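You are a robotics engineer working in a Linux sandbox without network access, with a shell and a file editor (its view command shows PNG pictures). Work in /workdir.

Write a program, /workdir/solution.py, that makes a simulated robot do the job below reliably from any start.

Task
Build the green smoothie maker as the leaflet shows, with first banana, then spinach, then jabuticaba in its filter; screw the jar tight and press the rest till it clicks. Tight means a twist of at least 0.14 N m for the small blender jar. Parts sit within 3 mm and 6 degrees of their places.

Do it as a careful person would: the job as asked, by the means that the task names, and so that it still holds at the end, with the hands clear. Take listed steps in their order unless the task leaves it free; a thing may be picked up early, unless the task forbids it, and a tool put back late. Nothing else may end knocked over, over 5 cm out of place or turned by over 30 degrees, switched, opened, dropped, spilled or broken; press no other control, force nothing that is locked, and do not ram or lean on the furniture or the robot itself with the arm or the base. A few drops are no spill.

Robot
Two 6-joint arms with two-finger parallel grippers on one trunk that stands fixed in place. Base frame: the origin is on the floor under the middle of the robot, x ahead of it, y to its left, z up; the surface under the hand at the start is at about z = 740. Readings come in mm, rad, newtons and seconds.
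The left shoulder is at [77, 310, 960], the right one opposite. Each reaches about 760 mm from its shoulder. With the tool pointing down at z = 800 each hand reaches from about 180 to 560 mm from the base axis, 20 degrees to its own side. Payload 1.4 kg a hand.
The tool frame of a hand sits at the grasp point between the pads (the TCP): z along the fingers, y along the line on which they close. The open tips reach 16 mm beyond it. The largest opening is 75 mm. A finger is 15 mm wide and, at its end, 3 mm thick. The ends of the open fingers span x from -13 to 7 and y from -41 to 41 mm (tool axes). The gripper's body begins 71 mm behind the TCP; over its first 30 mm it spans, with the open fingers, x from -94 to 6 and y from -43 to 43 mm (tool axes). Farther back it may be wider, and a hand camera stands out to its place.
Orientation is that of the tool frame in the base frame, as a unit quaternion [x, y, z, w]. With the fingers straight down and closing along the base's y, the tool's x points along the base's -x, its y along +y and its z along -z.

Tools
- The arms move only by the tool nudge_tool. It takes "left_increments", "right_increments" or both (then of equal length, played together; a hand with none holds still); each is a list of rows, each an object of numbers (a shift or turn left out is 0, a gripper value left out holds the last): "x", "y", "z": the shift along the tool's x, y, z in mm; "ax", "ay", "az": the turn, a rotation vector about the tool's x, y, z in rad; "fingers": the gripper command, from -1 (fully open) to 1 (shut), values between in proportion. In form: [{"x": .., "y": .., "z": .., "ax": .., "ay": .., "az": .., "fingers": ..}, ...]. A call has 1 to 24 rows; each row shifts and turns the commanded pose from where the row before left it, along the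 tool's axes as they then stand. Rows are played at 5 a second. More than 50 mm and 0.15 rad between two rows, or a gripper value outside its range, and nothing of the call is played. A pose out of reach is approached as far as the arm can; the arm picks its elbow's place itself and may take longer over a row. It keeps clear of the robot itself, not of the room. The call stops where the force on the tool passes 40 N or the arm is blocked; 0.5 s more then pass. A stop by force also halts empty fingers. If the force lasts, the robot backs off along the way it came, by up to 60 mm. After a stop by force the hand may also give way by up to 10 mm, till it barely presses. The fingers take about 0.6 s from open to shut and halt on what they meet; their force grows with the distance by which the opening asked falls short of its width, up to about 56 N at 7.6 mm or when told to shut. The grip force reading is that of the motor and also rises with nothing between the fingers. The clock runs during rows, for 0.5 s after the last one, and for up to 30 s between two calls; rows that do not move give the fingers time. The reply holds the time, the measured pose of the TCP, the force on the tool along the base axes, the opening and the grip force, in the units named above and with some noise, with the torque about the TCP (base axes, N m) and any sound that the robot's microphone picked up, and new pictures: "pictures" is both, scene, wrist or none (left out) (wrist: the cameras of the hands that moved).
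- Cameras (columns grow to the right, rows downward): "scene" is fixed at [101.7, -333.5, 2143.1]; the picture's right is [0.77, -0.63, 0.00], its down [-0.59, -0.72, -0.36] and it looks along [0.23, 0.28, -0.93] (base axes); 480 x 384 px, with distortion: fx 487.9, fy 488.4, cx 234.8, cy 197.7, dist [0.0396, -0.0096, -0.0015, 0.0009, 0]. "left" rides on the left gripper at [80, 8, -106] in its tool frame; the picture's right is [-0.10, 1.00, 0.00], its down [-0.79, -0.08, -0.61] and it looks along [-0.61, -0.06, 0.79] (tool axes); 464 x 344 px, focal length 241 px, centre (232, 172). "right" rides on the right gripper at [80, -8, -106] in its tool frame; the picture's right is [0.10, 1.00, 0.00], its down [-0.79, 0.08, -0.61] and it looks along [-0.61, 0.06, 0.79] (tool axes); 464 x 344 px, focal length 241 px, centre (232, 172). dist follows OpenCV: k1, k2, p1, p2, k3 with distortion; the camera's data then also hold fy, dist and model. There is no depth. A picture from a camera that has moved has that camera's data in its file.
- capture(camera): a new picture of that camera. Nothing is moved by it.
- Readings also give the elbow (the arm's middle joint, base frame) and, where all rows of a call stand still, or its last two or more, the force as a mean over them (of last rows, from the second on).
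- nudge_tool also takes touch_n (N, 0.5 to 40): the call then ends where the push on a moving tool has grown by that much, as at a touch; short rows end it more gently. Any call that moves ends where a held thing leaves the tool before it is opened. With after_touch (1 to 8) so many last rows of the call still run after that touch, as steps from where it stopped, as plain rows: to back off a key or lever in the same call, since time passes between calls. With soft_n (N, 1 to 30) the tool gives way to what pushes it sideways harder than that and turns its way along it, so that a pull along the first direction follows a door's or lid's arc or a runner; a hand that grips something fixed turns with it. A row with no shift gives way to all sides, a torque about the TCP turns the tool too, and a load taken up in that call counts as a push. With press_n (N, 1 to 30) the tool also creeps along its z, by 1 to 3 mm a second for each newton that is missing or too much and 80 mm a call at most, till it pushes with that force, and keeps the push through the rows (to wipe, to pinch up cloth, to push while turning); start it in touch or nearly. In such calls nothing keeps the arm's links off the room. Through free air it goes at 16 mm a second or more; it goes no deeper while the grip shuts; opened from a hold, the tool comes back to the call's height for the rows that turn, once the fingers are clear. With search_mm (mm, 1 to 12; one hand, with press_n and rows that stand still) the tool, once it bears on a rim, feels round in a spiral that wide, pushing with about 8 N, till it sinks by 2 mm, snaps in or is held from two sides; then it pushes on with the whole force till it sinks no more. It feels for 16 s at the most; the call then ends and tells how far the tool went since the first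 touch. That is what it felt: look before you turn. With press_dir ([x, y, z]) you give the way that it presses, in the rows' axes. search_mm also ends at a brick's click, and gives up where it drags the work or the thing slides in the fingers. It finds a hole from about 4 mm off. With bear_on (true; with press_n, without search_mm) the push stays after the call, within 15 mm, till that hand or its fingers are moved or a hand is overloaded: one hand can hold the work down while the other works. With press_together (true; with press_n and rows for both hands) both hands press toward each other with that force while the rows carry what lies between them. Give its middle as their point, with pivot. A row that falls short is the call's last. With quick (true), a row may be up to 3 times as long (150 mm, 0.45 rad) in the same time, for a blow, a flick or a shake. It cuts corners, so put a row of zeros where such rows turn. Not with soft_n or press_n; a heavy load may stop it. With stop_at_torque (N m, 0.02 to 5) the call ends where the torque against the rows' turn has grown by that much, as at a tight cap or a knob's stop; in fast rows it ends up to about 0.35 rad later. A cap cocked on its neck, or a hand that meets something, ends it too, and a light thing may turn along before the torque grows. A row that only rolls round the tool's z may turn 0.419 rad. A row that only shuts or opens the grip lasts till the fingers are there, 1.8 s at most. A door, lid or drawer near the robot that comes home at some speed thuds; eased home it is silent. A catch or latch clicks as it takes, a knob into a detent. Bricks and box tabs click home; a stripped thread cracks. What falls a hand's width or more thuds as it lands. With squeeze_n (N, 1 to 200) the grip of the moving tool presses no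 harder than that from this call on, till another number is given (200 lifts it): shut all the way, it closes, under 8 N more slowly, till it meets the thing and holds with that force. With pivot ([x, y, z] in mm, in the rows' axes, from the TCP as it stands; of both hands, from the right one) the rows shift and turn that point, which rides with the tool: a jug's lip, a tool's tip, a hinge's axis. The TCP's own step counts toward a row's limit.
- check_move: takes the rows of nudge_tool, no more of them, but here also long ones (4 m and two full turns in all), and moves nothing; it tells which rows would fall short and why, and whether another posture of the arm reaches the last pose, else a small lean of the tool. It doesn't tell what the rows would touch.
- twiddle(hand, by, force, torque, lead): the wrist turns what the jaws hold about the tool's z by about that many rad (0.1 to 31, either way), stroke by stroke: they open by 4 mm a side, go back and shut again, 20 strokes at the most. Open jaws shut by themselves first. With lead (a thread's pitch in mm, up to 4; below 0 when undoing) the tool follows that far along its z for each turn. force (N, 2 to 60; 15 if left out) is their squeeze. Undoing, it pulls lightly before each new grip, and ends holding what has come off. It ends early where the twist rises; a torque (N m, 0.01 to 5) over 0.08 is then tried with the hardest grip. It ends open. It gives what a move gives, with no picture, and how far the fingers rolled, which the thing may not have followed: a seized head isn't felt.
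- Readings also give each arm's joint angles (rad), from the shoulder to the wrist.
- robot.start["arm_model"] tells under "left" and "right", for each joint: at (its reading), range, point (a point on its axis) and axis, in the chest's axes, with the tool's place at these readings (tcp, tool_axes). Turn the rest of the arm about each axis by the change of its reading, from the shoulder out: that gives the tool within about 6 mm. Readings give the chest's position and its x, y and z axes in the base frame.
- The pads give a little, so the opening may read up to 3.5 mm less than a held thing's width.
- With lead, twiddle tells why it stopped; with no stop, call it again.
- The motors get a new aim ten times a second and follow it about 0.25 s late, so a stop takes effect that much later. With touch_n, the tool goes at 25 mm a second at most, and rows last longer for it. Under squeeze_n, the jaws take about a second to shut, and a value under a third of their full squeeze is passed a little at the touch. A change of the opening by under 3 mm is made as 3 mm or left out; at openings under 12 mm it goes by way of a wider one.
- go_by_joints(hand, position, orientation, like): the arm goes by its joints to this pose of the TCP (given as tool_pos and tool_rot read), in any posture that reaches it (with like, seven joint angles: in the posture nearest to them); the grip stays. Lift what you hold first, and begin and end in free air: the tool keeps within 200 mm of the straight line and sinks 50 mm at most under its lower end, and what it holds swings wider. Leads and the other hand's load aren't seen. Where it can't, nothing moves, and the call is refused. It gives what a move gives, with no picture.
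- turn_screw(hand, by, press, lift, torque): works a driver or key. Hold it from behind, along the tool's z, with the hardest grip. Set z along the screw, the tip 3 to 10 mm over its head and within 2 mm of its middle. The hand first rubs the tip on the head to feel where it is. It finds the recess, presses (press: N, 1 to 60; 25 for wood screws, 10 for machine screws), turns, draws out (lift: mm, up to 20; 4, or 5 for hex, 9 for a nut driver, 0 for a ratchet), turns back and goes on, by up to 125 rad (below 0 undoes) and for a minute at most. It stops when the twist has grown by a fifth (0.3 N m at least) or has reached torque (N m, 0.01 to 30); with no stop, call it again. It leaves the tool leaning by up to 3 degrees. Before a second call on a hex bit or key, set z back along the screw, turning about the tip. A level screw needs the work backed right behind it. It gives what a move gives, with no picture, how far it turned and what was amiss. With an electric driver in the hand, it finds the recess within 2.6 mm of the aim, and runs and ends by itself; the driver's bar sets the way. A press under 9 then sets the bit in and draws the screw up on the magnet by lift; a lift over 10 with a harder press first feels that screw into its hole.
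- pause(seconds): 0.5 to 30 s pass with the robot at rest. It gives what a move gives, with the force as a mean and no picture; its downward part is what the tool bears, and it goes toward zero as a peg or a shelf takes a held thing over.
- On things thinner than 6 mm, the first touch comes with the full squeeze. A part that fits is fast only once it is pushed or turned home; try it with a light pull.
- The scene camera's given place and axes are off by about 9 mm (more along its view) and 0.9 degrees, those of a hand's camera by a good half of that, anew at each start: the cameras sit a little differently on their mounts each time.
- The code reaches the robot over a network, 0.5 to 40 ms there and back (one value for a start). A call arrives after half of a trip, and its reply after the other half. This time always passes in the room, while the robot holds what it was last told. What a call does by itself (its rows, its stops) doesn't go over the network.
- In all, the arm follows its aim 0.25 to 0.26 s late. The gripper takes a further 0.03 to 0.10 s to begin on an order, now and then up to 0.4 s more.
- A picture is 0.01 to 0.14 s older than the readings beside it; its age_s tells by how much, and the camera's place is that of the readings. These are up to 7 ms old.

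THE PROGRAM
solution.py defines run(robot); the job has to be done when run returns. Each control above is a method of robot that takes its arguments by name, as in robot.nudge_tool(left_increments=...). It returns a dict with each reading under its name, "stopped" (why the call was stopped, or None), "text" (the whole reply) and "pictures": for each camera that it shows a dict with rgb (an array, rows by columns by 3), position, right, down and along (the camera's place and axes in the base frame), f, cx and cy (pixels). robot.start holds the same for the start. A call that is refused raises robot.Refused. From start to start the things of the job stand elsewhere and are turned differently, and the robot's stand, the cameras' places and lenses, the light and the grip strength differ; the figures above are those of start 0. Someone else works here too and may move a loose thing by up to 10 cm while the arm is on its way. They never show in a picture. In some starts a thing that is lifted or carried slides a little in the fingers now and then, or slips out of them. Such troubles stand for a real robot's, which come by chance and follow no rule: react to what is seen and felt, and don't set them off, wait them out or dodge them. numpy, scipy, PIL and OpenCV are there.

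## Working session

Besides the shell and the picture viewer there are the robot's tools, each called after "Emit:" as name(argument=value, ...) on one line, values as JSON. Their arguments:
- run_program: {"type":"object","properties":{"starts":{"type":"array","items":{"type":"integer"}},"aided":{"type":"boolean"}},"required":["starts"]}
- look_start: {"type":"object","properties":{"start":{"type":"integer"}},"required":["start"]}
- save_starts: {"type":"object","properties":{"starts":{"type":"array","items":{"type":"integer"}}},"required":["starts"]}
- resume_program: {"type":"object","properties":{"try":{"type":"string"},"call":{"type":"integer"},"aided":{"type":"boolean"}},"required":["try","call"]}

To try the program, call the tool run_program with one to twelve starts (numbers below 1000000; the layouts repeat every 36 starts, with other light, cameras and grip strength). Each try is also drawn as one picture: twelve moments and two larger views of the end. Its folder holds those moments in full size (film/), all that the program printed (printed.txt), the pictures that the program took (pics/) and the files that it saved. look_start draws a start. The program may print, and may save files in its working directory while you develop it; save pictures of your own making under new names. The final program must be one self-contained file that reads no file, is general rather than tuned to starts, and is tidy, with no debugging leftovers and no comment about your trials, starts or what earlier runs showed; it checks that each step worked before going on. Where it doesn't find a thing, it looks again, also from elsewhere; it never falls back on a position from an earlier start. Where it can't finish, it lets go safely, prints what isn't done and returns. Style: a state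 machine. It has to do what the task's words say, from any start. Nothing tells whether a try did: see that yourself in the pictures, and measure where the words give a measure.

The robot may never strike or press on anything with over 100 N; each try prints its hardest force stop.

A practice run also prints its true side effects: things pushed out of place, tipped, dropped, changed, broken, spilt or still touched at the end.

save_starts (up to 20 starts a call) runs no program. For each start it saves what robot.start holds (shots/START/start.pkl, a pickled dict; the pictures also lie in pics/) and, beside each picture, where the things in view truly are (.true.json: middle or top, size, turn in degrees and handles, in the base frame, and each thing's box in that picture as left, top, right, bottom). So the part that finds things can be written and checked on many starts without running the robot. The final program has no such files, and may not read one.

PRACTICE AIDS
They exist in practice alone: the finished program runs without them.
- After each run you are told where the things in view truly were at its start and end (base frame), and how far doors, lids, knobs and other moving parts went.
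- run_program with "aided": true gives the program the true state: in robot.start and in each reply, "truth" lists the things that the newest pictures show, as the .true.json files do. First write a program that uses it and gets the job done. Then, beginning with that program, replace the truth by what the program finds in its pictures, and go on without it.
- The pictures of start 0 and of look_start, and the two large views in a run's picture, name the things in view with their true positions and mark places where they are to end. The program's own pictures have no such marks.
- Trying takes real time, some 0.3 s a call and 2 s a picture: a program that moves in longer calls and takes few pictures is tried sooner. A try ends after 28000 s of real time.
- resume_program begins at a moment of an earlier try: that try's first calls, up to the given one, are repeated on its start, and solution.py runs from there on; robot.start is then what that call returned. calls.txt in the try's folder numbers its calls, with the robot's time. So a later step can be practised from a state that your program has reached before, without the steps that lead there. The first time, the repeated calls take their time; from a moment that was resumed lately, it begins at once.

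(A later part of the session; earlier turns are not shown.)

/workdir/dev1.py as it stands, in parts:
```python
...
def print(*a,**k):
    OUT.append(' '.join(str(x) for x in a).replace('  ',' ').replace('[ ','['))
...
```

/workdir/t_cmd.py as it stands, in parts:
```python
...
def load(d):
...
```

```bash
cd /workdir && sed -n 340,670p src/f_job.py
```

```text
        elbow = 0.75 if height > self.step.mouth + 12 or self.step.name in BALLS else 0.62
        return self.holding(self.on_axis(height), self.yaw_at_base, elbow)

    @property
    def hover(self):
        return max(self.top + 25, self.step.mouth + 15)

    def slide(self, height, pace, as_it_stands=False):
        """Moves the held part along the base's axis, or from just where it is along a line beside that."""
        start = self.off_seat(0)[2]
        kept = inverse(self.held_at(start)) @ self.worker.pose if as_it_stands else np.eye(4)
        heights = np.linspace(start, height, int(abs(height - start) / 25) + 2)[1:]
        self.worker.go(*(self.held_at(z) @ kept for z in heights), pace=pace)

    def watch_held(self):
        if not self.gripping():
            raise Trouble(f"the {self.step.name} has left the fingers")
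        if not self.watch() and not self.watch(leeway=8):
            raise Trouble(f"the {self.step.name} is not seen in the fingers")

    def carry(self):
        part = self.part
        self.observe()
        self.worker.travel(self.held_at(self.hover), pace=25)
        self.watch_held()
        if part.name == "jar":
            part.yaw = self.belief.find_bearing([self.observer.look()], part, HANDLE, part.yaw, 0.25)
            self.swing = np.clip(self.swing + self.handle_turn(), *SWINGS)
            self.slide(self.hover, pace=10)
            self.watch_held()
        while self.off_seat(self.step.mouth)[2] > 90:
            self.slide(self.off_seat(70)[2], pace=8)
            self.watch_held()
        self.slide(self.step.mouth + 4, pace=6)
        return State.INSERT

    def line_up(self, beside):
        arm, part, mouth = self.worker, self.part, self.step.mouth
        for _ in range(4):
            self.watch_held()
            if np.linalg.norm(change_between(arm.pose, self.held_at(mouth))[3:5]) > 0.04:
                self.slide(mouth + 4, pace=4)
            elif np.linalg.norm((self.off_seat(mouth) - beside) * (1, 1, 0.5)) < 1.25:
                break
            arm.settle(carry(part.pose, part.shape.pivot * UP), self.on_axis(mouth + part.shape.pivot) + beside)

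    def press_home(self):
        for newtons in CLICK_FORCES:
            if self.belief.unsnapped:
                self.worker.press(newtons)

    def insert(self):
        arm, step = self.worker, self.step
        self.belief.unsnapped |= step.clicks
        for beside in (0, 0, *(2.5 * heading(2.5 * k) for k in range(5))):
            self.line_up(beside)
            if step.down < step.mouth:
                self.slide(step.down, pace=2, as_it_stands=True)
                if step.touch:
                    arm.push(step.touch)
                self.watch()
            self.sank = self.off_seat(step.down)[2] < 4
            if self.sank:
                if step.clicks and not step.wall:
                    self.press_home()
                return State.RELEASE
            if step.touch:
                arm.push(-step.weight)
            self.slide(step.mouth + 4, pace=3)
        raise Trouble(f"the {step.name} does not go in")

    def clear_away(self):
        if self.worker.effort.any():
            self.worker.push(0)
        self.worker.rise(self.on_axis(self.top + 20)[2])

    def release(self):
        arm, step = self.worker, self.step
        if arm.effort.any():
            arm.push(0)
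        self.seat(step.seat, spread(1.5, 2, 2))
        arm.set_fingers(max(arm.opening, step.width) + (7 if self.part.shape.rubber else 15))
        self.clear_away()
        self.tamped = False
        return State.CHECK

    # ------------------------------------------------------------ making sure that a part is home

    def seen_about(self, height):
        """Whether the part is seen about this height over the deck, from the observer's post or from another."""
        for elsewhere in (False, True):
            if elsewhere:
                self.observe(elsewhere)
            for deviations in (spread(1, 1.5, 1), spread(3, 5, 6)):
                self.seat(height, deviations)
                if self.watch():
                    return True
        self.seat(self.step.seat, spread(1))
        return False

    def fruit_fell(self):
        """Whether the filter's mesh has darkened where the fruit is to lie."""
        before, view = self.observer.picture, self.observer.look()
        points = self.on_axis(self.step.seat + 0.6 * self.part.shape.height) + np.array(list(product((-4, 0, 4), repeat=3)))
        return view.picture.darkening(before, carry(inverse(view.camera), points)) > 0.05

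    def check(self):
        part, step = self.part, self.step
        if step.name in FRUIT:
            seen = self.fruit_fell()
            askew = not seen and self.seen_about(step.down + 8)
        else:
            seen = self.seen_about(step.seat)
            askew = np.linalg.norm(self.off_seat(step.seat)) > 4.5 + 0.04 * part.shape.pivot or tilt_of(part.pose) > 6
        if step.face and self.belief.unsnapped and not self.tamped and (step.clicks or not askew):
            return State.TAMP
        if step.clicks and self.belief.unsnapped:
            return self.again(State.REGRIP if askew or self.tries % 3 == 2 else State.TAMP, f"the {part.name} has not clicked")
        if askew and not step.clicks:
            return self.again(State.LEVEL if part.shape.rubber else State.REGRIP, f"the {part.name} sits askew")
        if not seen and not (self.sank and step.touch) and self.look_for([part], self.lookouts()[:1], 5.0):
            return self.again(State.LOCATE, f"the {part.name} has fallen to the table")
        self.seat(step.seat, spread(0.5, 1, 0.5))
        return State.SCREW if step.name == "jar" else State.ADVANCE

    def reach_down(self, spot, opening, ahead=0):
        """Brings the fingertips down onto a spot, which is given in the base's frame."""
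        arm = self.worker

        def over(gap):
            point = carry(self.base.pose, spot) + gap * UP
            return arm.leaned(fingertips_at(point, arm.toward(point), self.pitch, ahead=ahead), point, 0.62)

        arm.travel(over(self.top - spot[2] + 15), pace=15, opening=opening)
        self.watch()
        arm.go(over(8), pace=8)
        arm.settle_at(over(5), slack=1.0)
        arm.go(shifted(arm.pose, -6 * UP), pace=3)

    def tamp(self):
        height, opening = self.step.face
        self.reach_down(height * UP, opening, ahead=6 if self.step.name == "collar" else 0)
        self.worker.push(3)
        self.press_home()
        self.clear_away()
        self.tamped = True
        return State.CHECK

    def level(self):
        part = self.part
        ring = carry(part.local, self.step.wall * np.array([heading(k / 10) for k in range(63)]) + part.shape.height * UP)
        spot = ring[(ring[:, 2] + 0.3 * np.linalg.norm(ring[:, :2], axis=1)).argmax()]
        self.reach_down(spot, 3)
        self.worker.push(4, toward=self.on_axis(spot[2] - 80))
        self.clear_away()
        return State.CHECK

    def regrip(self):
        arm = self.worker
        self.observe()
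        self.yaw = self.yaw_at_base
        arm.travel(self.over(self.top + 15 - self.off_seat(0)[2] - self.step.low), pace=15, opening=self.step.width + 15)
        self.watch()
        arm.go(self.over(3), pace=6)
        self.take()
        self.slide(self.hover, pace=5)
        return State.CARRY

    def advance(self):
        self.todo.pop(0)
        self.tries, self.screwed = 0, 0.0
        return State.LOCATE if self.todo else State.FINISH

    # ------------------------------------------------------------ screwing the jar on

    def astride(self, swing, depth, pitch):
        """The worker's pose with the jar's wall between its fingers, which reach so deep below the rim."""
        point, flare = self.on_axis(self.part.local[2, 3] + self.part.shape.height - depth), self.step.flare
        return fingertips_at(point, self.worker.toward(point) + 0.25 - swing, pitch,
                             flare * depth - self.rim, 0.55 * max(depth, 0), flare)

    def over_rim(self):
        arm = self.worker
        self.pitch = next((pitch for pitch in range(56, 76, 2) if all(
            arm.reaches(self.astride(swing, -6, pitch), 0.7) for swing in (0, STROKE))), 76)
        arm.go(self.astride(0, -8, self.pitch), pace=25, opening=24)

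    def pinch_rim(self):
        """Shuts the fingers gently, for a sideways tug pops the collar. Where they pull the hand is where the rim is."""
        arm = self.worker
        self.over_rim()
        arm.go(self.astride(0, 4, self.pitch), pace=5)
        goal = self.astride(0, 7, self.pitch)
        arm.settle_at(goal, slack=0.9)
        before = arm.pose
        for newtons in (7, self.step.squeeze):
            arm.set_fingers(0, squeeze_n=newtons)
        if not self.gripping():
            raise Trouble("the fingers missed the jar's rim")
        self.rim -= np.clip((carry(arm.pose, TIP) - carry(before, TIP)) @ before[:3, 1], -2, 2)

    def stroke(self, angle, bits=1):
        """Turns the jar clockwise by its rim, pushing it toward its seat, till it is tight. Gives the twist it took."""
        arm, jar, seat = self.worker, self.part, self.on_axis(6)
        self.pinch_rim()
        arm.push(7, seat)
        start, twists, most = arm.pose, [], 0.0
        poses = [turned_about(seat, -turned * UP) @ start for turned in np.linspace(0, angle, int(angle / 0.08) + 2)[1:]]
        for along in np.array_split(poses, min(bits, len(poses))):
            arm.push(7, seat, list(along), pace=18 if bits == 1 else 8)
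            twists.append(arm.twist_about(seat))
            if len(twists) > 1:
                most = max(most, np.mean(twists[-2:]) - np.median(self.free_twists))
            if most > TIGHT:
                break
        turned = -change_between(start, arm.pose)[5]
        jar.yaw, self.screwed = jar.yaw - turned, self.screwed + turned
        if self.screwed < THREAD_TURN - 0.7:
            self.free_twists.append(twists[-1])
        self.seat(self.step.seat - THREAD_PITCH * min(self.screwed / (2 * np.pi), 1), spread(0.7, 1, 0.5))
        arm.push(0)
        arm.set_fingers(24)
        arm.rise(jar.foot[2] + jar.shape.height + 6)
        return most

    def screw(self):
        """Runs the jar down its thread, and leaves the handle where it has room to go on beside a hand on the collar."""
        self.observer, self.worker = self.arms
        self.observe()
        if self.screwed:
            self.part.yaw = self.belief.find_bearing(self.look_twice(), self.part, HANDLE, self.part.yaw, 1.2)
        angle = max(THREAD_TURN - 1.1 - self.screwed, 0)
        if not HANDLE_LIMIT + 1.0 < wrapped(self.part.yaw - angle) < 1.0:
            angle += (self.part.yaw - angle - 0.8) % (2 * np.pi)
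        count = int(np.ceil(angle / STROKE))
        for _ in range(count):
            self.stroke(angle / count)
        return State.TIGHTEN

    def tighten(self):
        """The collar or the base would turn with the jar, so the other hand holds them down."""
        holder, twist = self.observer, 0.0
        yaw = holder.toward(self.base.foot) - 0.2

        def over(back, gap):
            return fingertips_at(self.on_axis(47 + gap), yaw, 68, ahead=-26 - back)

        self.over_rim()
        for back, gap, pace in ((90, 40, 35), (25, 12, 15), (0, 7, 6)):
            holder.go(over(back, gap), pace=pace)
            self.sight_landmarks(holder.look())
        holder.go(over(0, 0), pace=3)
        holder.push(HOLD_FORCE)
        room = wrapped(self.part.yaw) - HANDLE_LIMIT
        while room > 0.2 and twist <= TIGHT:
            twist = max(twist, self.stroke(min(STROKE, room), bits=14))
            room -= STROKE
        holder.push(0)
        holder.go(over(10, 10), over(90, 40), pace=12)
        if twist < SNUG or self.screwed < THREAD_TURN - 0.7 - 0.3 * self.tries:
            return self.again(State.SCREW, "the jar is not tight yet")
        self.seat(30, spread(0.5, 1, 0.5))
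        return State.ADVANCE

    # ------------------------------------------------------------ when something goes wrong

    def over_base(self):
        return np.linalg.norm(self.off_seat(0)[:2]) < 15

    def recover(self):
        if not self.base.found:
            return State.SURVEY
        part = self.part
        if part.held and self.gripping():
            self.worker.push(-self.step.weight)
            if self.over_base():
                self.slide(self.hover, pace=6)
            return State.PUT_BACK if self.tries % 3 == 0 else State.CARRY
        if part.held and self.over_base():
            return State.RELEASE
        if part.held:
            self.belief.put(part, pose_of(position=(*part.foot[:2], part.shape.rests_at)), spread(30, 5))
        self.let_go()
        if part.carrier is self.base:
            self.observe()
            return State.SCREW if self.screwed else State.CHECK
        return State.LOCATE

    def put_back(self):
        arm, (foot, yaw) = self.worker, self.origin
        arm.travel(self.holding(foot + 30 * UP, yaw), pace=25)
        arm.go(self.holding(foot, yaw), pace=4)
        arm.push(0)
        self.belief.put(self.part, pose_of(position=foot), spread(3, 1, 0.3))
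        self.let_go()
        return State.LOCATE

    def let_go(self):
        """Takes both hands off whatever they touch."""
        for arm in (self.worker, self.observer):
            if arm.effort.any():
                arm.push(0)
            if arm.opening < self.step.width + 10:
                arm.set_fingers(self.step.width + 15)
            if arm.clearance(arm.pose) < 10:
                tip = carry(arm.pose, CORNER)
                if arm is self.observer:
                    arm.go(shifted(arm.pose, 30 * UP - 90 * heading(arm.toward(tip))), pace=10)
                elif self.base.found and np.linalg.norm((tip - self.base.foot)[:2]) < 70:
                    self.clear_away()
                else:
                    arm.rise(tip[2] + 45)

    def give_up(self):
        if self.part.held and self.gripping():
            if self.over_base():
                self.slide(self.hover, pace=6)
            self.put_back()
        else:
            self.let_go()
        return State.FINISH

    def finish(self):
        for arm in (self.worker, self.observer):
            arm.travel(next(pose for posted, pose in self.lookouts()[0] if posted is arm))
        return State.END


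def run(robot):
    Job(robot).run()
```

```bash
cd /workdir && cat dev1.py; cat mock.py; cat mk.py
```

```text
# ================================================================ development harness
import pickle, base64, zlib, time, io, traceback
np.set_printoptions(precision=1, suppress=True, linewidth=200)
NAMES={'green motor base':'base','jar pad':'pad','impeller plate':'impeller','gasket':'gasket','filter tube':'filter','banana chunk':'banana','frozen spinach ball':'spinach','frozen jabuticaba':'jabuticaba','drive clutch':'clutch','jar collar':'collar','small blender jar':'jar','black jar lid':'lid','filler cap':'cap'}
GOES=[]; TRUTH={}; CALLS=[]; OUT=[]; LOOKS=[]; MARKS={}; DEV={}
def print(*a,**k):
    OUT.append(' '.join(str(x) for x in a).replace('  ',' ').replace('[ ','['))
def note(s):
    OUT[-1]+=' '+s.replace('  ',' ').replace('[ ','[')
def true_foot(n):
    t=TRUTH[n]; p=np.array(t['centre'],float)-UP*(SHAPES[n].height/2 if n!='base' else -39); a=np.radians(t['yaw'])
    if n=='base': p+=4*heading(a+np.pi/2)
    if n=='jar': p-=19*heading(a)
    return p
class Spy:
    def __init__(s,robot):
        s.r=robot; s.start=robot.start; s.Refused=robot.Refused; s.n=0; s.t=0; s.note(robot.start)
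    def note(s,o):
        s.t=o.get('t',s.t)
        for t in o.get('truth') or []:
            if t['name'] in NAMES:
                n=NAMES[t['name']]; old=true_foot(n) if n in TRUTH else None; TRUTH[n]=dict(t,call=s.n); job=DEV.get('job')
                if old is not None and job and not isinstance(job.parts[n].carrier,Limb) and job.parts[n].carrier is None and np.linalg.norm(true_foot(n)-old)>5:
                    print('!! TRUTH moved',n,old,'->',true_foot(n),'tilt',t['tilt'],'yaw',t['yaw'])
    def __getattr__(s,name):
        f=getattr(s.r,name)
        def call(**kw):
            o=f(**kw); s.n+=1; s.note(o); CALLS.append((s.n,name,kw,{k:v for k,v in o.items() if k not in ('pictures','truth','text')}))
            if name=='capture': s.last=o['pictures'][kw['camera']]
            else:
                extra=[l for l in o['text'].split('\n') if l.strip() and not l.startswith(('left_','right_','t:','chest','left joints','right joints','stops so far','taken'))]
                opts={k:v for k,v in kw.items() if 'increments' not in k}
                if o['stopped'] or opts or extra:
                    side='left' if 'left_increments' in kw else 'right'
                    print('   #%d t%.0f'%(s.n,o['t']),side[0],opts or '','f',np.array(o[side+'_ft_force']),'w',o[side+'_grip_width'],'gf',o[side+'_gripper_force'],'|',' '.join(extra)[:300])
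            return o
        return call
class Packer(pickle.Pickler):
    def persistent_id(s,o):
        if isinstance(o,Spy): return ('robot',)
        if isinstance(o,State): return ('state',o.name)
        if isinstance(o,Step): return ('step',o.name)
        if isinstance(o,Shape): return ('shape',next(n for n,v in SHAPES.items() if v is o))
        if isinstance(o,type) and globals().get(o.__name__) is o and o.__name__ in ('Job','Arm','Belief','Part','Chain'): return ('class',o.__name__)
    def reducer_override(s,o):
        if type(o).__name__ in ('Job','Arm','Belief','Part','Chain'): return (object.__new__,(type(o),),{k:(None if k=='picture' else v) for k,v in o.__dict__.items()})
        return NotImplemented
def pack(job):
    f=io.BytesIO(); Packer(f).dump(job); return zlib.compress(f.getvalue())
def unpack(data,robot=None):
    u=pickle.Unpickler(io.BytesIO(zlib.decompress(data)))
    class U(pickle.Unpickler):
        def persistent_load(s,p): return {'robot':lambda:robot,'state':lambda:State[p[1]],'step':lambda:next(x for x in STEPS if x.name==p[1]),'shape':lambda:SHAPES[p[1]],'class':lambda:globals()[p[1]]}[p[0]]()
    job=U(io.BytesIO(zlib.decompress(data))).load()
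    for a in job.arms: a.offset,a.slope,a.play,a.seat,a.shift=np.split(a.errors,[6,12,18,24])
    return job
def wrap(cls,name):
    def deco(g):
        f=getattr(cls,name); setattr(cls,name,lambda *a,**k: g(f,*a,**k))
    return deco
def tell(job,n):
    p=job.parts[n]; t=TRUTH.get(n)
    if not p.found: return
    rel=p.carrier is not None and np.linalg.norm((p.foot-job.base.foot)[:2])<40; h=p.shape.height/2
    c=carry(p.pose,h*UP); c=(carry(inverse(job.base.pose),c) if rel else c)-h*UP
    s='   %s est %s tilt %.1f'%(n,c,tilt_of(p.pose))
    if t and 'base' in TRUTH:
        tf=true_foot(n)-true_foot('base')*rel; s+=' | err %s true tilt %d yaw %d%s'%(c-tf,t['tilt'],t['yaw'],'' if t['call']>=job.robot.n-1 else ' (old)')
    print(s)
def instrument():
    @wrap(Arm,'look')
    def _(f,arm):
        v=f(arm); r=arm.robot; print('  look%d #%d %s:'%(len(LOOKS),r.n,arm.side[0]))
        LOOKS.append(dict(call=r.n,side=arm.side,pic=r.last,job=pack(DEV['job']),truth=dict(TRUTH))); return v
    @wrap(Arm,'go')
    def _(f,arm,*goals,**k):
        rec=dict(side=arm.side,state=DEV['job'].state.name,step=DEV['job'].todo[0].name if DEV['job'].todo else '',call=arm.robot.n,q0=arm.angles,m0=arm.motors,lag0=arm.lag,p0=arm.pose,goal=goals[-1],qg=arm.angles_for(goals[-1])[0],effort=arm.effort,pace=k.get('pace',35))
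        f(arm,*goals,**k); rec.update(q1=arm.angles,m1=arm.motors,lag1=arm.lag,p1=arm.pose,call1=arm.robot.n); GOES.append(rec)
    @wrap(Belief,'fit')
    def _(f,B,view,part,**k):
        s=f(B,view,part,**k); DEV.setdefault('fits',[]).append(s); return s
    @wrap(Belief,'sight')
    def _(f,B,view,part,leeway=3.):
        DEV['fits']=[]; before=inverse(view.camera)@part.pose if part.found else None; ok=f(B,view,part,leeway); F=DEV['fits']
        if F:
            d=np.linalg.norm((inverse(view.camera)@part.pose)[:3,3]-before[:3,3])
            note('%s%s %.2f%s%s'%('' if ok else '-',part.name[:4],F[0].share,'/%.2f'%F[1].share if len(F)>1 and F[1].share>F[0].share+.05 else '','(%.0f)'%d if d>1.5 else ''))
        return ok
    @wrap(Belief,'search')
    def _(f,B,views,part,h):
        ok=f(B,views,part,h)
        if ok or len(views)>1 or part.found:
            e=part.foot-true_foot(part.name) if ok and part.name in TRUTH else None
            print('   search',part.name,len(views),ok,*(('err',e,'WRONG' if np.linalg.norm(e[:2])>35 else '') if e is not None else ()))
        return ok
    @wrap(Job,'watch')
    def _(f,job,**k):
        ok=f(job,**k); tell(job,job.step.name); return ok
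    @wrap(Job,'plan_grip')
    def _(f,job):
        f(job); print('   grip swing %.2f pitch %d aside %.0f place swing %.2f'%(job.yaw-job.worker.toward(job.part.foot,job.aside),job.pitch,job.aside,job.swing)); tell(job,job.step.name)
    @wrap(Belief,'find_bearing')
    def _(f,B,views,part,rods,near=0.,within=np.pi):
        b=f(B,views,part,rods,near,within); print('   bearing',part.name,'near',round(np.degrees(near)),'->',round(np.degrees(wrapped(b))),'true',TRUTH.get(part.name,{}).get('yaw',0)-90*(part.name=='base')); return b
    @wrap(Arm,'twist_about')
    def _(f,arm,p):
        t=f(arm,p); note('tw%.2f'%t); return t
    @wrap(Picture,'darkening')
    def _(f,*a):
        t=f(*a); note('dark%.2f'%t); return t
    @wrap(Arm,'settle')
    def _(f,arm,point,goal,slack=.7):
        local=carry(inverse(arm.pose),point); n=arm.robot.n; R=turn(-arm.toward(goal)*UP); f(arm,point,goal,slack); print('   settle',R@(point-goal),'->',R@(carry(arm.pose,local)-goal),arm.robot.n-n)
    @wrap(Job,'stroke')
    def _(f,job,angle,bits=1):
        t=f(job,angle,bits); job.observer.look() if globals().get('PEEK') else None; j,c=TRUTH.get('jar'),TRUTH.get('collar')
        print('   stroke %.0f pitch %d rim %.1f screwed %.0f handle %.0f twist %.2f'%(np.degrees(angle),job.pitch,job.rim,np.degrees(job.screwed),np.degrees(job.part.yaw),t),*(('true: jar',j['yaw'],'tilt',j['tilt'],j['foot_top_z'][0]-832,'coll',c['yaw'],c['foot_top_z'][0]-832,'base',TRUTH['base']['yaw']) if j and c else ())); return t
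    def state(f,job):
        r=job.robot; name='%s %s'%(job.state.name,job.todo[0].name if job.todo else '')
        print('== %s #%d t%.0f try%d'%(name,r.n,r.t,job.tries)); MARKS[r.n,name]=dict(call=r.n,job=pack(job),truth=dict(TRUTH))
        if name.strip()==globals().get('STOP_AT') or r.t>globals().get('STOP_T',1e9): return State.END
        s=f(job)
        if job.state is State.SURVEY:
            print('   '+' '.join('%s %s'%(n[:4],(p.foot-true_foot(n)).round().astype(int) if p.found and n in TRUTH else p.foot.round() if p.found else 'MISSING') for n,p in job.parts.items()))
        if job.state is State.GRASP and s is State.CARRY: print('   in hand',job.part.local[:3,3],'axis',job.part.local[:3,2]*57.3); tell(job,job.step.name)
        return s
    for st in State:
        if st is not State.END: wrap(Job,st.name.lower())(state)
PEEK=True
def view_of(job,l):
    arm=next(a for a in job.arms if a.side==l['side']); v=copy(arm); v.picture=p=Picture(l['pic'])
    for limb in job.arms: p.cover_gripper(inverse(arm.camera)@limb.pose,limb.opening,PALM if limb is arm else BODY)
    return v
def run(robot):
    r=Spy(robot); t0=time.perf_counter(); instrument()
    if 'SAVED' in globals():
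        m=pickle.loads(base64.b64decode(SAVED)); TRUTH.update({**m['truth'],**TRUTH}); r.n=m['call']; job=unpack(m['job'],r)
        for a in job.arms: a.read(r.start)
    else: job=Job(r)
    DEV['job']=job
    try:
        if 'experiment' in globals(): experiment(job)
        else: job.run()
    except Exception: print(traceback.format_exc())
    finally:
        print('END t%.0f calls %d looks %d real %.0f cpu %.0f'%(r.t,r.n,len(LOOKS),time.perf_counter()-t0,time.process_time()))
        if 'base' in TRUTH:
            for n,t in TRUTH.items(): print('  final',n,true_foot(n)-true_foot('base')*(n!='base'),'tilt',t['tilt'],'yaw',t['yaw'],'@',t['call'])
        if not globals().get('DRY'):
            pickle.dump(GOES,open('goes.pkl','wb')); pickle.dump(LOOKS,open('looks.pkl','wb')); pickle.dump(CALLS,open('calls.pkl','wb')); pickle.dump(MARKS,open('marks.pkl','wb')); open('log.txt','w').write('\n'.join(OUT)+'\n')
# mock.py start... [-v] : dry-runs the state machine on an ideal robot with ideal sight
import sys,pickle,json,numpy as np,os,time
from scipy.spatial.transform import Rotation
def ups(fr):
    while fr: yield fr; fr=fr.f_back
def trial(n,verbose,move=None):
    G={'__name__':'builtins'}; exec(compile(''.join(open(f).read() for f in ['/workdir/core.py','/workdir/dev1.py']),'sol','exec'),G); G['DRY']=True
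    class Mock:
        Refused=type('Refused',(Exception,),{})
        def __init__(s):
            s.start=st=pickle.load(open('/workdir/shots/%d/start.pkl'%n,'rb')); s.t=0; s.near=(999,''); s.gap={}
            st['truth']=json.load(open('/workdir/shots/%d/pics/000_scene.true.json'%n))['things']
            for t in st['truth']:
                if move and t['name']=='green motor base': t['centre'][0]+=move[0]; t['centre'][1]+=move[1]
            s.ch={k:G['Chain'](st['arm_model'][k],np.array(st['chest position'])) for k in G['SIDES']}; s.q={k:c.home.copy() for k,c in s.ch.items()}; s.w={k:75. for k in s.q}
            s.aim={k:s.ch[k].forward(s.q[k])[0] for k in s.q}
        def reply(s):
            o={'t':s.t,'stopped':None,'text':'','pictures':s.start['pictures']}; job=G['DEV']['job']
            for a in job.arms:
                k=a.side; q=s.q[k]-a.lead(s.q[k],s.eff.get(k,np.zeros(3)))
                T=s.ch[k].forward(q)[0]; o.update({k+'_tool_pos':T[:3,3].round(1),k+'_tool_rot':Rotation.from_matrix(T[:3,:3]).as_quat(),k+'_joint angles':np.insert(q,2,0),k+'_grip_width':s.w[k],k+'_gripper_force':0,k+'_ft_force':[0,0,0],k+'_wrist_torque':[0,0,.5*(job.screwed+(sys._getframe(1) and s.turning())>6.2)]})
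            return o
        eff={}
        def turning(s):
            fr=next((x for x in ups(sys._getframe(1)) if x.f_code.co_name=='stroke' and 'twists' in x.f_locals),None)
            return .08*len(fr.f_locals['twists']) if fr else 0
        def nudge_tool(s,**kw):
            job=G['DEV']['job']; fr=sys._getframe(3); fn=fr.f_code.co_name
            for a in job.arms:
                k=a.side
                for r in kw.get(k+'_increments',[]):
                    d=np.array([r.get(a,0) for a in('x','y','z','ax','ay','az')]); assert np.linalg.norm(d[:3])<=50 and np.linalg.norm(d[3:])<=.15,d
                    s.aim[k]=s.aim[k]@G['displaced'](np.eye(4),d); s.q[k],miss=s.ch[k].solve(s.aim[k],s.q[k],0); s.t+=.2
                    if 'fingers' in r: s.w[k]=max((1-r['fingers'])*37.5,job.step.width if 'squeeze_n' in kw else 0)
                    key='%s %s'%(job.state.name,job.todo[0].name if job.todo else '')
                    if fn=='follow' and any(x.f_code.co_name=='travel' for x in ups(fr)) and job.base.found and not a.effort.any():
                        c=a.clearance(s.aim[k]); s.gap[key]=min(s.gap.get(key,999),c)
                    dd=np.linalg.norm(s.aim['left'][:3,3]-s.aim['right'][:3,3])
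                    if fn=='follow' and dd<s.near[0]: s.near=(dd,key)
                if fn=='push' and k+'_increments' in kw: s.eff={**s.eff,k:fr.f_locals['force']}
            s.t+=.5; o=s.reply()
            if fn=='press': o['heard']='snap'
            return o
        def capture(s,camera):
            o=s.reply(); o['pictures']={camera:dict(s.start['pictures'][camera],rgb=np.full((344,464,3),120,np.uint8))}; return o
    G['Arm'].STICTION=np.zeros(6); G['Limb'].BACKLASH=np.zeros(6)
    G['fit_mount']=lambda p,m,o:m
    G['Belief'].fit=lambda B,v,p,**k:G['Sighting'](np.zeros(6),np.zeros((6,6)),B.shown_share(v,p))
    G['Belief'].sight=lambda B,v,p,leeway=3:p.found and B.shown_share(v,p)>.2 and B.fit(v,p).share>0
    def search(B,views,p,h):
        if not views: return False
        old=p.local; B.put(p,G['pose_of'](position=G['true_foot'](p.name)*(1,1,0)+G['UP']*p.shape.rests_at),G['spread'](1))
        if max(B.shown_share(v,p) for v in views)>.6: return True
        p.local=old; return False
    G['Belief'].search=search
    G['Belief'].find_bearing=lambda B,views,p,rods,near=0,within=0: np.radians(G['TRUTH']['base']['yaw']-90) if p.name=='base' else near if p.carrier else np.radians(G['TRUTH']['jar']['yaw'])
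    G['Picture'].darkening=lambda *a:.2
    r=Mock(); t0=time.time(); G['run'](r); O=G['OUT']
    if verbose: print('\n'.join(l[:170] for l in O if not l.startswith('  final')))
    else:
        print(n,G['true_foot']('base')[:2].round(),' '.join(l.split()[4]+('/'+l.split()[2] if abs(float(l.split()[2]))>.01 else '') for l in O if l.startswith('   grip')),'|',[l for l in O if l.startswith('END')][0][4:-15],'arms %.0f %s'%r.near,{k:round(v) for k,v in r.gap.items() if v<4})
        for l in O:
            if not l.startswith((' ','==','END','The smoothie')): print('      ',l[:1500])
if __name__=='__main__':
    mv=[tuple(map(float,a[1:].split(','))) for a in sys.argv if a.startswith('m') and ',' in a]
    for a in sys.argv[1:]:
        if a.isdigit(): trial(int(a),'-v' in sys.argv,mv[0] if mv else None)
# mk.py RUNGLOB CALL [exp.py...] : build solution.py that resumes from the (last) mark at that call
import sys,pickle,glob,base64,subprocess
run=glob.glob('runs/%s*'%sys.argv[1])[0]; M=pickle.load(open(run+'/marks.pkl','rb')); k=[k for k in M if k[0]==int(sys.argv[2])][-1]
open('saved.py','w').write('SAVED=%r\n'%base64.b64encode(pickle.dumps(M[k])))
subprocess.run(['./build.sh','dev1.py','saved.py']+sys.argv[3:]); print(run,k)
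```

```bash
cd /workdir; ls; cat t_seq.py; cat rep.sh errs.sh
```

```text
V.pkl
V2.pkl
W.pkl
W2.pkl
__pycache__
ba.py
ba2.py
build.sh
cal.pkl
cams.pkl
cams2.pkl
cmd.pkl
core.py
crop.py
dbg.py
dev0.py
dev1.py
devlib.py
errs.sh
finger.pkl
lib0.py
mk.py
mock.py
mont.py
o1.txt
o2.txt
old
pics
plot.py
rep.sh
replay.py
runs
saved.py
shares.py
shots
show.py
show2.py
show3.py
show4.py
solution.py
src
start0
stop.py
t1.py
t2.py
t3.py
t4.py
t_at.py
t_body.py
t_calls.py
t_cmd.py
t_cmd2.py
t_cmd3.py
t_coll.py
t_fit.py
t_fit2.py
t_fric.py
t_fruit.py
t_go.py
t_goes.py
t_pop.py
t_rel.py
t_rel2.py
t_seq.py
t_trim.py
u1.py
u10.py
u11.py
u12.py
u13.py
u14.py
u15.py
u16.py
u17.py
u2.py
u20.py
u21.py
u22.py
u23.py
u24.py
u25.py
u26.py
u27.py
u28.py
u3.py
u30.py
u4.py
u5.py
u6.py
u7.py
u8.py
u9.py
up.py
v
v.png
x1.py
x2.py
x3.py
x4.py
x_cap.py
x_fric.py
x_fruit.py
x_lid.py
x_pop.py
x_trim.py
import sys,pickle,glob
for pat in sys.argv[1:]:
 for run in sorted(glob.glob('runs/%s*'%pat)):
    try: L=pickle.load(open(run+'/looks.pkl','rb')); C=pickle.load(open(run+'/calls.pkl','rb')); M=pickle.load(open(run+'/marks.pkl','rb'))
    except Exception: continue
    ev=[(c[0],'%s'%c[3]['heard'].upper()) for c in C if c[3].get('heard') and c[3]['heard']!='thud']; last=None
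    if not any('POP' in e[1] for e in ev): continue
    for l in L:
        T=l['truth']
        if 'collar' in T and T['collar']['call']==l['call']:
            v=T['collar']['foot_top_z'][0]-832
            if v!=last and 0<v<12: ev.append((l['call'],'z%d/%d°t%d'%(v,T['collar']['yaw']-T['base']['yaw'],T['collar']['tilt'])))
            last=v
    ms=sorted(M); st=lambda n:next((b for a,b in ms[::-1] if a<n),'')
    print(run[5:],' '.join('%s'%e[1]+('(%s#%d)'%(st(e[0]),e[0]) if e[1][0]!='z' else '#%d'%e[0]) for e in sorted(ev))[:1100])
#!/bin/bash
# rep.sh RUN : troubles of each start
for d in runs/$1_*; do echo "### $d $(grep '^END' $d/log.txt)"; grep -n -v "^ \|^==\|^END" $d/log.txt | cut -c1-${2:-190} | head -${3:-14}; done
#!/bin/bash
# errs.sh RUN : estimate errors at the last watches of INSERT
for p in ${2:-clutch pad collar impeller gasket jar filter banana spinach jabuticaba lid cap}; do echo -n "$p: "; for d in runs/$1_*; do awk -v p=$p '/^== /{on=($2=="INSERT" && $3==p)} on && $1==p && $2=="est"{match($0,/err \[[^]]*\]/); if(!n++) printf "%s ", substr($0,RSTART+4,RLENGTH-4)}' $d/log.txt; done; echo; done
```

```bash
cd /workdir && ls runs | tail -30; python3 t_seq.py 043 2>&1 | cut -c1-900 | head -40; cat replay.py
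```

```text
038_start3
038_start4
038_start5
038_start6
038_start7
039_start0
040_start0
040_start1
040_start2
040_start3
040_start4
040_start5
040_start6
040_start7
041_start1
041_start2
042_start1
042_start2
042_start7
043_start10
043_start11
043_start12
043_start13
043_start14
043_start15
044_start11
045_start11
046_start11
047_start11
048_start11
043_start10 SNAP(INSERT clutch#67) z7/-2°t1#158 z8/-2°t0#163 SNAP(TAMP collar#175) z6/-2°t0#179 POP(INSERT jar#312) SNAP(RELEASE jabuticaba#691) SNAP, POP(INSERT lid#752) z7/-7°t0#782 z6/-7°t0#789 z7/-8°t0#865 z8/-8°t0#872 z6/-8°t0#897 z10/-8°t0#931 z7/-8°t0#976 z8/-8°t0#983 z6/-8°t0#998
043_start11 SNAP(INSERT clutch#69) z7/-12°t1#156 z8/-12°t0#162 SNAP(TAMP collar#173) z6/-12°t0#177 POP(INSERT jar#351) SNAP(INSERT lid#750) SNAP(INSERT cap#794)
043_start12 SNAP(INSERT clutch#80) z7/-50°t1#187 z8/-50°t0#193 SNAP(TAMP collar#206) z6/-50°t0#210 POP(INSERT jar#352) SNAP(INSERT lid#836) SNAP(INSERT cap#880)
043_start13 SNAP(INSERT clutch#69) z7/-45°t1#161 z8/-45°t0#167 SNAP(TAMP collar#180) z6/-46°t0#184 POP(INSERT jar#290) z7/-47°t1#292 z8/-46°t0#298 z7/-53°t0#384 z6/-53°t0#413 SNAP(INSERT lid#665) SNAP(INSERT cap#718)
043_start14 SNAP(INSERT clutch#69) z7/-45°t1#170 z8/-45°t0#176 SNAP(TAMP collar#187) z6/-42°t0#191 POP(INSERT jar#354) z8/-42°t0#379 z7/-50°t0#497 z8/240°t0#556 z7/240°t0#838 SNAP(INSERT lid#840) z6/240°t0#845 SNAP(INSERT cap#895)
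043_start15 SNAP(INSERT clutch#75) z7/-51°t1#158 z8/-51°t0#164 SNAP(TAMP collar#174) z6/-50°t0#178 POP(INSERT jar#323) z8/-55°t0#409 z7/-64°t0#449 z8/-76°t0#469 z7/-77°t0#719 SNAP(INSERT lid#721) z6/-77°t0#726 SNAP(INSERT cap#779)
# replay.py RUN [variant code] : re-runs the estimator over the logged looks
import sys,pickle,glob,cv2,re,numpy as np
src=open('core.py').read()
for a in sys.argv[2:]:
    if '=>' in a:
        x,y=a.split('=>'); assert x in src,x; src=src.replace(x,y)
exec(src+open('dev1.py').read())
import builtins; print=builtins.print
SKIP=[a[1:] for a in sys.argv[2:] if a.startswith('-')]
for run in sorted(glob.glob('runs/%s*'%sys.argv[1])):
    L=pickle.load(open(run+'/looks.pkl','rb')); lines={}
    for l in open(run+'/log.txt'):
        m=re.match(r' look(\d+) #\d+ .:(.*)',l)
        if m: lines[int(m[1])]=re.findall(r'[a-z]{3,4}',m[2])
    i0=next(i for i,l in enumerate(L) if unpack(l['job']).state is State.LOCATE)
    job=unpack(L[i0]['job']); B=job.belief; B.loosen(job.base,spread(0,tilt=float(next((a[1:] for a in sys.argv if a[0]=='+'),0)))); out={}; prev=unpack(L[i0]['job'])
    for i in range(i0,len(L)):
        l=L[i]; J=unpack(l['job']); TRUTH.update(l['truth'])
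        if not J.todo: break
        for a,b in zip(job.arms,J.arms):
            before=a.angles
            for k in ('reading','motors','angles','opening'): setattr(a,k,getattr(b,k))
            B.note_move(a,a.angles-before)
        for n,p in job.parts.items():
            q=J.parts[n]; c=q.carrier
            if not q.found: continue
            c=None if c is None else job.base if c is J.base else job.arms[J.arms.index(c)]
            if c is job.base and (p.carrier is not c or np.linalg.norm(q.local[:3,3]-prev.parts[n].local[:3,3])>.01 and np.abs(q.local[:2,3]).max()<1e-9):
                B.put(p,q.local.copy(),np.sqrt(np.diag(J.belief.doubt)[q.slot]),c)
            elif c is not p.carrier: B.put(p,q.local.copy(),np.r_[1,2,1,np.radians([2,3,2])] if c else spread(10,2,.3),c)
            elif c is None and (not p.found or np.linalg.norm(q.foot-prev.parts[n].foot)>15): B.put(p,q.local.copy(),spread(8,2,.3))
        prev=J
        arm=next(a for a in job.arms if a.side==l['side']); pic=Picture(l['pic'])
        for limb in job.arms: pic.cover_gripper(inverse(arm.camera)@limb.pose,limb.opening,PALM if limb is arm else BODY)
        v=arm.view(pic)
        for s in lines.get(i,[]):
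            p=next(p for n,p in job.parts.items() if n[:4]==s)
            if p.carrier is job.base and p.name in SKIP: continue
            B.sight(v,p,0 if p.carrier is job.base else 3)
        n=J.todo[0].name
        if J.state is State.INSERT and l['side']==J.worker.side and n not in out:
            p=job.parts[n]; out[n]=carry(inverse(job.base.pose)@p.pose,p.shape.height/2*UP)@turn(bearing(job.base.pose[:3,0])*UP).T-(true_foot(n)+p.shape.height/2*UP-true_foot('base'))
    print(run[-6:],' '.join('%s%s'%(n[:4],str(e.round(1)).replace('  ',' ').replace('[ ','[')) for n,e in out.items() if n not in('clutch','pad','impeller')),flush=True)
```

```bash
cd /workdir && python3 - <<'E'
import pickle,glob
for run in sorted(glob.glob('runs/04[0-8]*')+glob.glob('runs/03[89]*')):
    try: C=pickle.load(open(run+'/calls.pkl','rb')); M=pickle.load(open(run+'/marks.pkl','rb'))
    except Exception: continue
    ms=sorted(M); st=lambda n:next((b for a,b in ms[::-1] if a<n),'')
    print(run[5:],' '.join('%s(%s)'%(c[3]['heard'],st(c[0]).replace('INSERT','I').replace('RELEASE','R')) for c in C if c[3].get('heard') and c[3]['heard']!='thud')[:400])
E
cat x_pop.py | head -70
```

```text
038_start0 
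038_start1 
038_start2 
038_start3 
038_start4 
038_start5 
038_start6 
038_start7 
039_start0 snap(I clutch)
040_start0 snap(I clutch) snap(TAMP collar)
040_start1 snap(I clutch) pop(R pad) snap(TAMP collar) pop(SCREW jar) snap(I lid) snap(I cap)
040_start2 snap(I clutch) snap(TAMP collar) pop(SCREW jar) snap(I lid) snap(I cap)
040_start3 snap(I clutch) pop(R pad) snap(TAMP collar) pop(FACE jar)
040_start4 snap(I clutch) snap(TAMP collar)
040_start5 snap(I clutch) snap(TAMP collar) pop(SCREW jar) snap(I lid) snap(I cap)
040_start6 snap(I clutch) snap(TAMP collar)
040_start7 snap(I clutch) pop(R pad) snap(TAMP collar)
041_start1 
041_start2 
042_start1 
042_start2 
042_start7 
043_start10 snap(I clutch) snap(TAMP collar) pop(I jar) snap(R jabuticaba) snap, pop(I lid)
043_start11 snap(I clutch) snap(TAMP collar) pop(I jar) snap(I lid) snap(I cap)
043_start12 snap(I clutch) snap(TAMP collar) pop(I jar) snap(I lid) snap(I cap)
043_start13 snap(I clutch) snap(TAMP collar) pop(I jar) snap(I lid) snap(I cap)
043_start14 snap(I clutch) snap(TAMP collar) pop(I jar) snap(I lid) snap(I cap)
043_start15 snap(I clutch) snap(TAMP collar) pop(I jar) snap(I lid) snap(I cap)
044_start11 
045_start11 
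046_start11 pop() snap()
047_start11 snap()
048_start11 snap(CHECK jar) pop(CHECK jar)
def experiment(job):
    job.check(); L,R=job.observer,job.worker=job.arms; job.observe()
    def tt(s):
        R.robot.capture(camera='left'); R.robot.capture(camera='right'); B=np.array(TRUTH['base']['centre'])
        print(s+' base %s %d '%(B,TRUTH['base']['yaw'])+' '.join('%s %s z%s t%d y%d'%(n[:4],(np.array(TRUTH[n]['centre'])-B)[:2].astype(int),(np.array(TRUTH[n]['foot_top_z'])-832).astype(int),TRUTH[n]['tilt'],TRUTH[n]['yaw']) for n in ('collar','jar')))
    tt('start')
    yaw=L.toward(job.base.foot)-.2
    over=lambda back,gap,pitch=68: fingertips_at(job.on_axis(47+gap),yaw,pitch,ahead=-26-back)
    for back, gap, pace in ((90, 40, 35), (25, 12, 15), (0, 7, 6)):
        L.go(over(back, gap), pace=pace); job.sight_landmarks(L.look())
    L.go(over(0,0),pace=3); L.push(3); tt('touch')
    for n in (14,17,20,23,26):
        L.press(n); tt('press %d'%n)
        if not job.belief.unsnapped: break
    L.push(0); L.go(over(10, 10), over(90, 40), pace=12); tt('clear'); job.observe()
    for k in range(5): job.stroke(STROKE)
    for k in range(3):
        t=job.stroke(STROKE,bits=14); tt('tight %.2f'%t)
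```

```bash
cd /workdir && grep -v "look\|settle" runs/048_start11/log.txt | cut -c1-170 | head -70
```

```text
== CHECK jar #358 t526 try0
  jar est [-0. -0.6 36.9] tilt 0.2 | err [-0.2 -0.1 1.9] true tilt 0 yaw -108
start base [534. -21. 793.] -112 coll [4 -2] z[6 48] t0 y-123 jar [-2 -20] z[35 185] t0 y-108
touch base [534. -21. 793.] -112 coll [4 -2] z[6 48] t0 y-123 jar [-2 -20] z[35 185] t0 y-108
  #376 t547 l f [0.1 0.5 2.6] w 75.0 gf 0.0 | heard: snap
press 14 base [534. -21. 793.] -112 coll [4 -2] z[6 48] t0 y-123 jar [-2 -20] z[36 186] t0 y-108
clear base [534. -21. 793.] -112 coll [4 -2] z[6 48] t0 y-123 jar [-2 -20] z[36 186] t0 y-108
  #392 t571 r {'squeeze_n': 7} f [0.8 0.6 0.7] w 3.0 gf 9.2 | 
  #393 t572 r {'squeeze_n': 200} f [0. -0.7 -0.6] w 2.3 gf 59.1 |  tw0.08
  stroke 60 pitch 56 rim 47.4 screwed 60 handle -171 twist 0.00 true: jar -166.0 tilt 0 35.0 coll -123.0 6.0 base -112.0
  #408 t603 r {'squeeze_n': 7} f [-0.2 -0.3 0.6] w 4.4 gf 8.2 | 
  #409 t604 r {'squeeze_n': 200} f [-0.9 -0.5 -0.5] w 3.9 gf 58.9 | 
  #411 t612 r f [-1.6 -0.8 8.2] w 3.7 gf 58.8 | heard: pop tw0.11
  stroke 60 pitch 56 rim 47.2 screwed 119 handle 130 twist 0.00 true: jar 135.0 tilt 0 34.0 coll -125.0 6.0 base -112.0
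  #420 t628 r {'squeeze_n': 7} f [-2. -1.  0.2] w 4.4 gf 9.6 | 
  #421 t630 r {'squeeze_n': 200} f [0.5 0.6 -0.2] w 3.5 gf 59.0 |  tw0.09
  stroke 60 pitch 56 rim 45.2 screwed 178 handle 70 twist 0.00 true: jar 73.0 tilt 0 33.0 coll -125.0 6.0 base -112.0
  #436 t660 r {'squeeze_n': 7} f [0.2 0.3 0.2] w 3.7 gf 7.9 | 
  #437 t661 r {'squeeze_n': 200} f [-1.3 -1.  0.4] w 3.2 gf 58.4 |  tw0.06
  stroke 60 pitch 56 rim 45.5 screwed 237 handle 11 twist 0.00 true: jar 14.0 tilt 0 32.0 coll -126.0 6.0 base -112.0
  #451 t690 r {'squeeze_n': 7} f [-1.5 -0.9 0. ] w 3.9 gf 8.5 | 
  #452 t691 r {'squeeze_n': 200} f [0.3 0. 0.3] w 3.2 gf 58.7 |  tw0.03
  stroke 60 pitch 56 rim 47.1 screwed 296 handle -48 twist 0.00 true: jar -43.0 tilt 0 31.0 coll -126.0 6.0 base -112.0
  #468 t724 r {'squeeze_n': 7} f [0.7 -0.3 0.4] w 3.9 gf 8.7 | 
  #469 t725 r {'squeeze_n': 200} f [0. 0.7 0.3] w 3.2 gf 58.9 |  tw0.05 tw0.11 tw0.09 tw0.11 tw0.13 tw0.16 tw0.08 tw0.14 tw0.08 tw0.00 tw0.12 tw0.10 tw0.17 tw0.08
  stroke 60 pitch 56 rim 47.3 screwed 355 handle -106 twist 0.07 true: jar -100.0 tilt 0 30.0 coll -128.0 6.0 base -112.0
tight 0.07 base [534. -21. 793.] -112 coll [4 -1] z[6 48] t0 y-128 jar [1 -19] z[30 180] t0 y-100
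  #496 t774 r {'squeeze_n': 7} f [0.3 -0.4 -0.1] w 4.1 gf 9.9 | 
  #497 t775 r {'squeeze_n': 200} f [1.2 0.4 1.9] w 3.5 gf 59.6 |  tw0.23 tw0.28 tw0.34 tw0.30 tw0.43 tw0.42
  stroke 60 pitch 56 rim 46.9 screwed 379 handle -130 twist 0.35 true: jar -122.0 tilt 0 30.0 coll -137.0 6.0 base -113.0
tight 0.35 base [534. -21. 793.] -113 coll [4 -1] z[6 48] t0 y-137 jar [-6 -17] z[30 180] t0 y-122
  #516 t807 r {'squeeze_n': 7} f [0.3 0.5 -0.8] w 3.9 gf 9.5 | 
  #517 t808 r {'squeeze_n': 200} f [-0.1 0.  0.5] w 3.0 gf 59.4 |  tw0.31 tw0.28 tw0.35 tw0.45
  stroke 60 pitch 56 rim 45.9 screwed 393 handle -145 twist 0.33 true: jar -138.0 tilt 0 30.0 coll -153.0 6.0 base -113.0
tight 0.33 base [534. -21. 793.] -113 coll [3 -1] z[6 48] t0 y-153 jar [-11 -14] z[30 180] t0 y-138
 final base [537.7 -22.6 832. ] tilt 0 yaw -113.0 @ 528
 final pad [1.3 -0.4 0. ] tilt 0 yaw -127.0 @ 0
 final impeller [-0.7 -0.4 22. ] tilt 0 yaw -152.0 @ 528
 final gasket [-0.7 0.6 26. ] tilt 0 yaw -133.0 @ 528
 final filter [-81.7 -359.4 -84.5] tilt 0 yaw -99.0 @ 528
 final banana [-179.7 -172.4 -84. ] tilt 0 yaw -99.0 @ 528
 final spinach [-192.7 -256.4 -82.5] tilt 0 yaw -99.0 @ 528
 final clutch [0.3 -0.4 0.5] tilt 0 yaw -99.0 @ 0
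 final collar [-0.7 0.6 6. ] tilt 0 yaw -153.0 @ 528
 final jar [-0.6 0.3 30. ] tilt 0 yaw -138.0 @ 528
 final lid [40.3 219.6 -84.5] tilt 0 yaw -89.0 @ 528
 final cap [12.3 -373.4 -84. ] tilt 0 yaw -99.0 @ 528
 final jabuticaba [-205.7 -340.4 -82.4] tilt 0 yaw -99.0 @ 528
```

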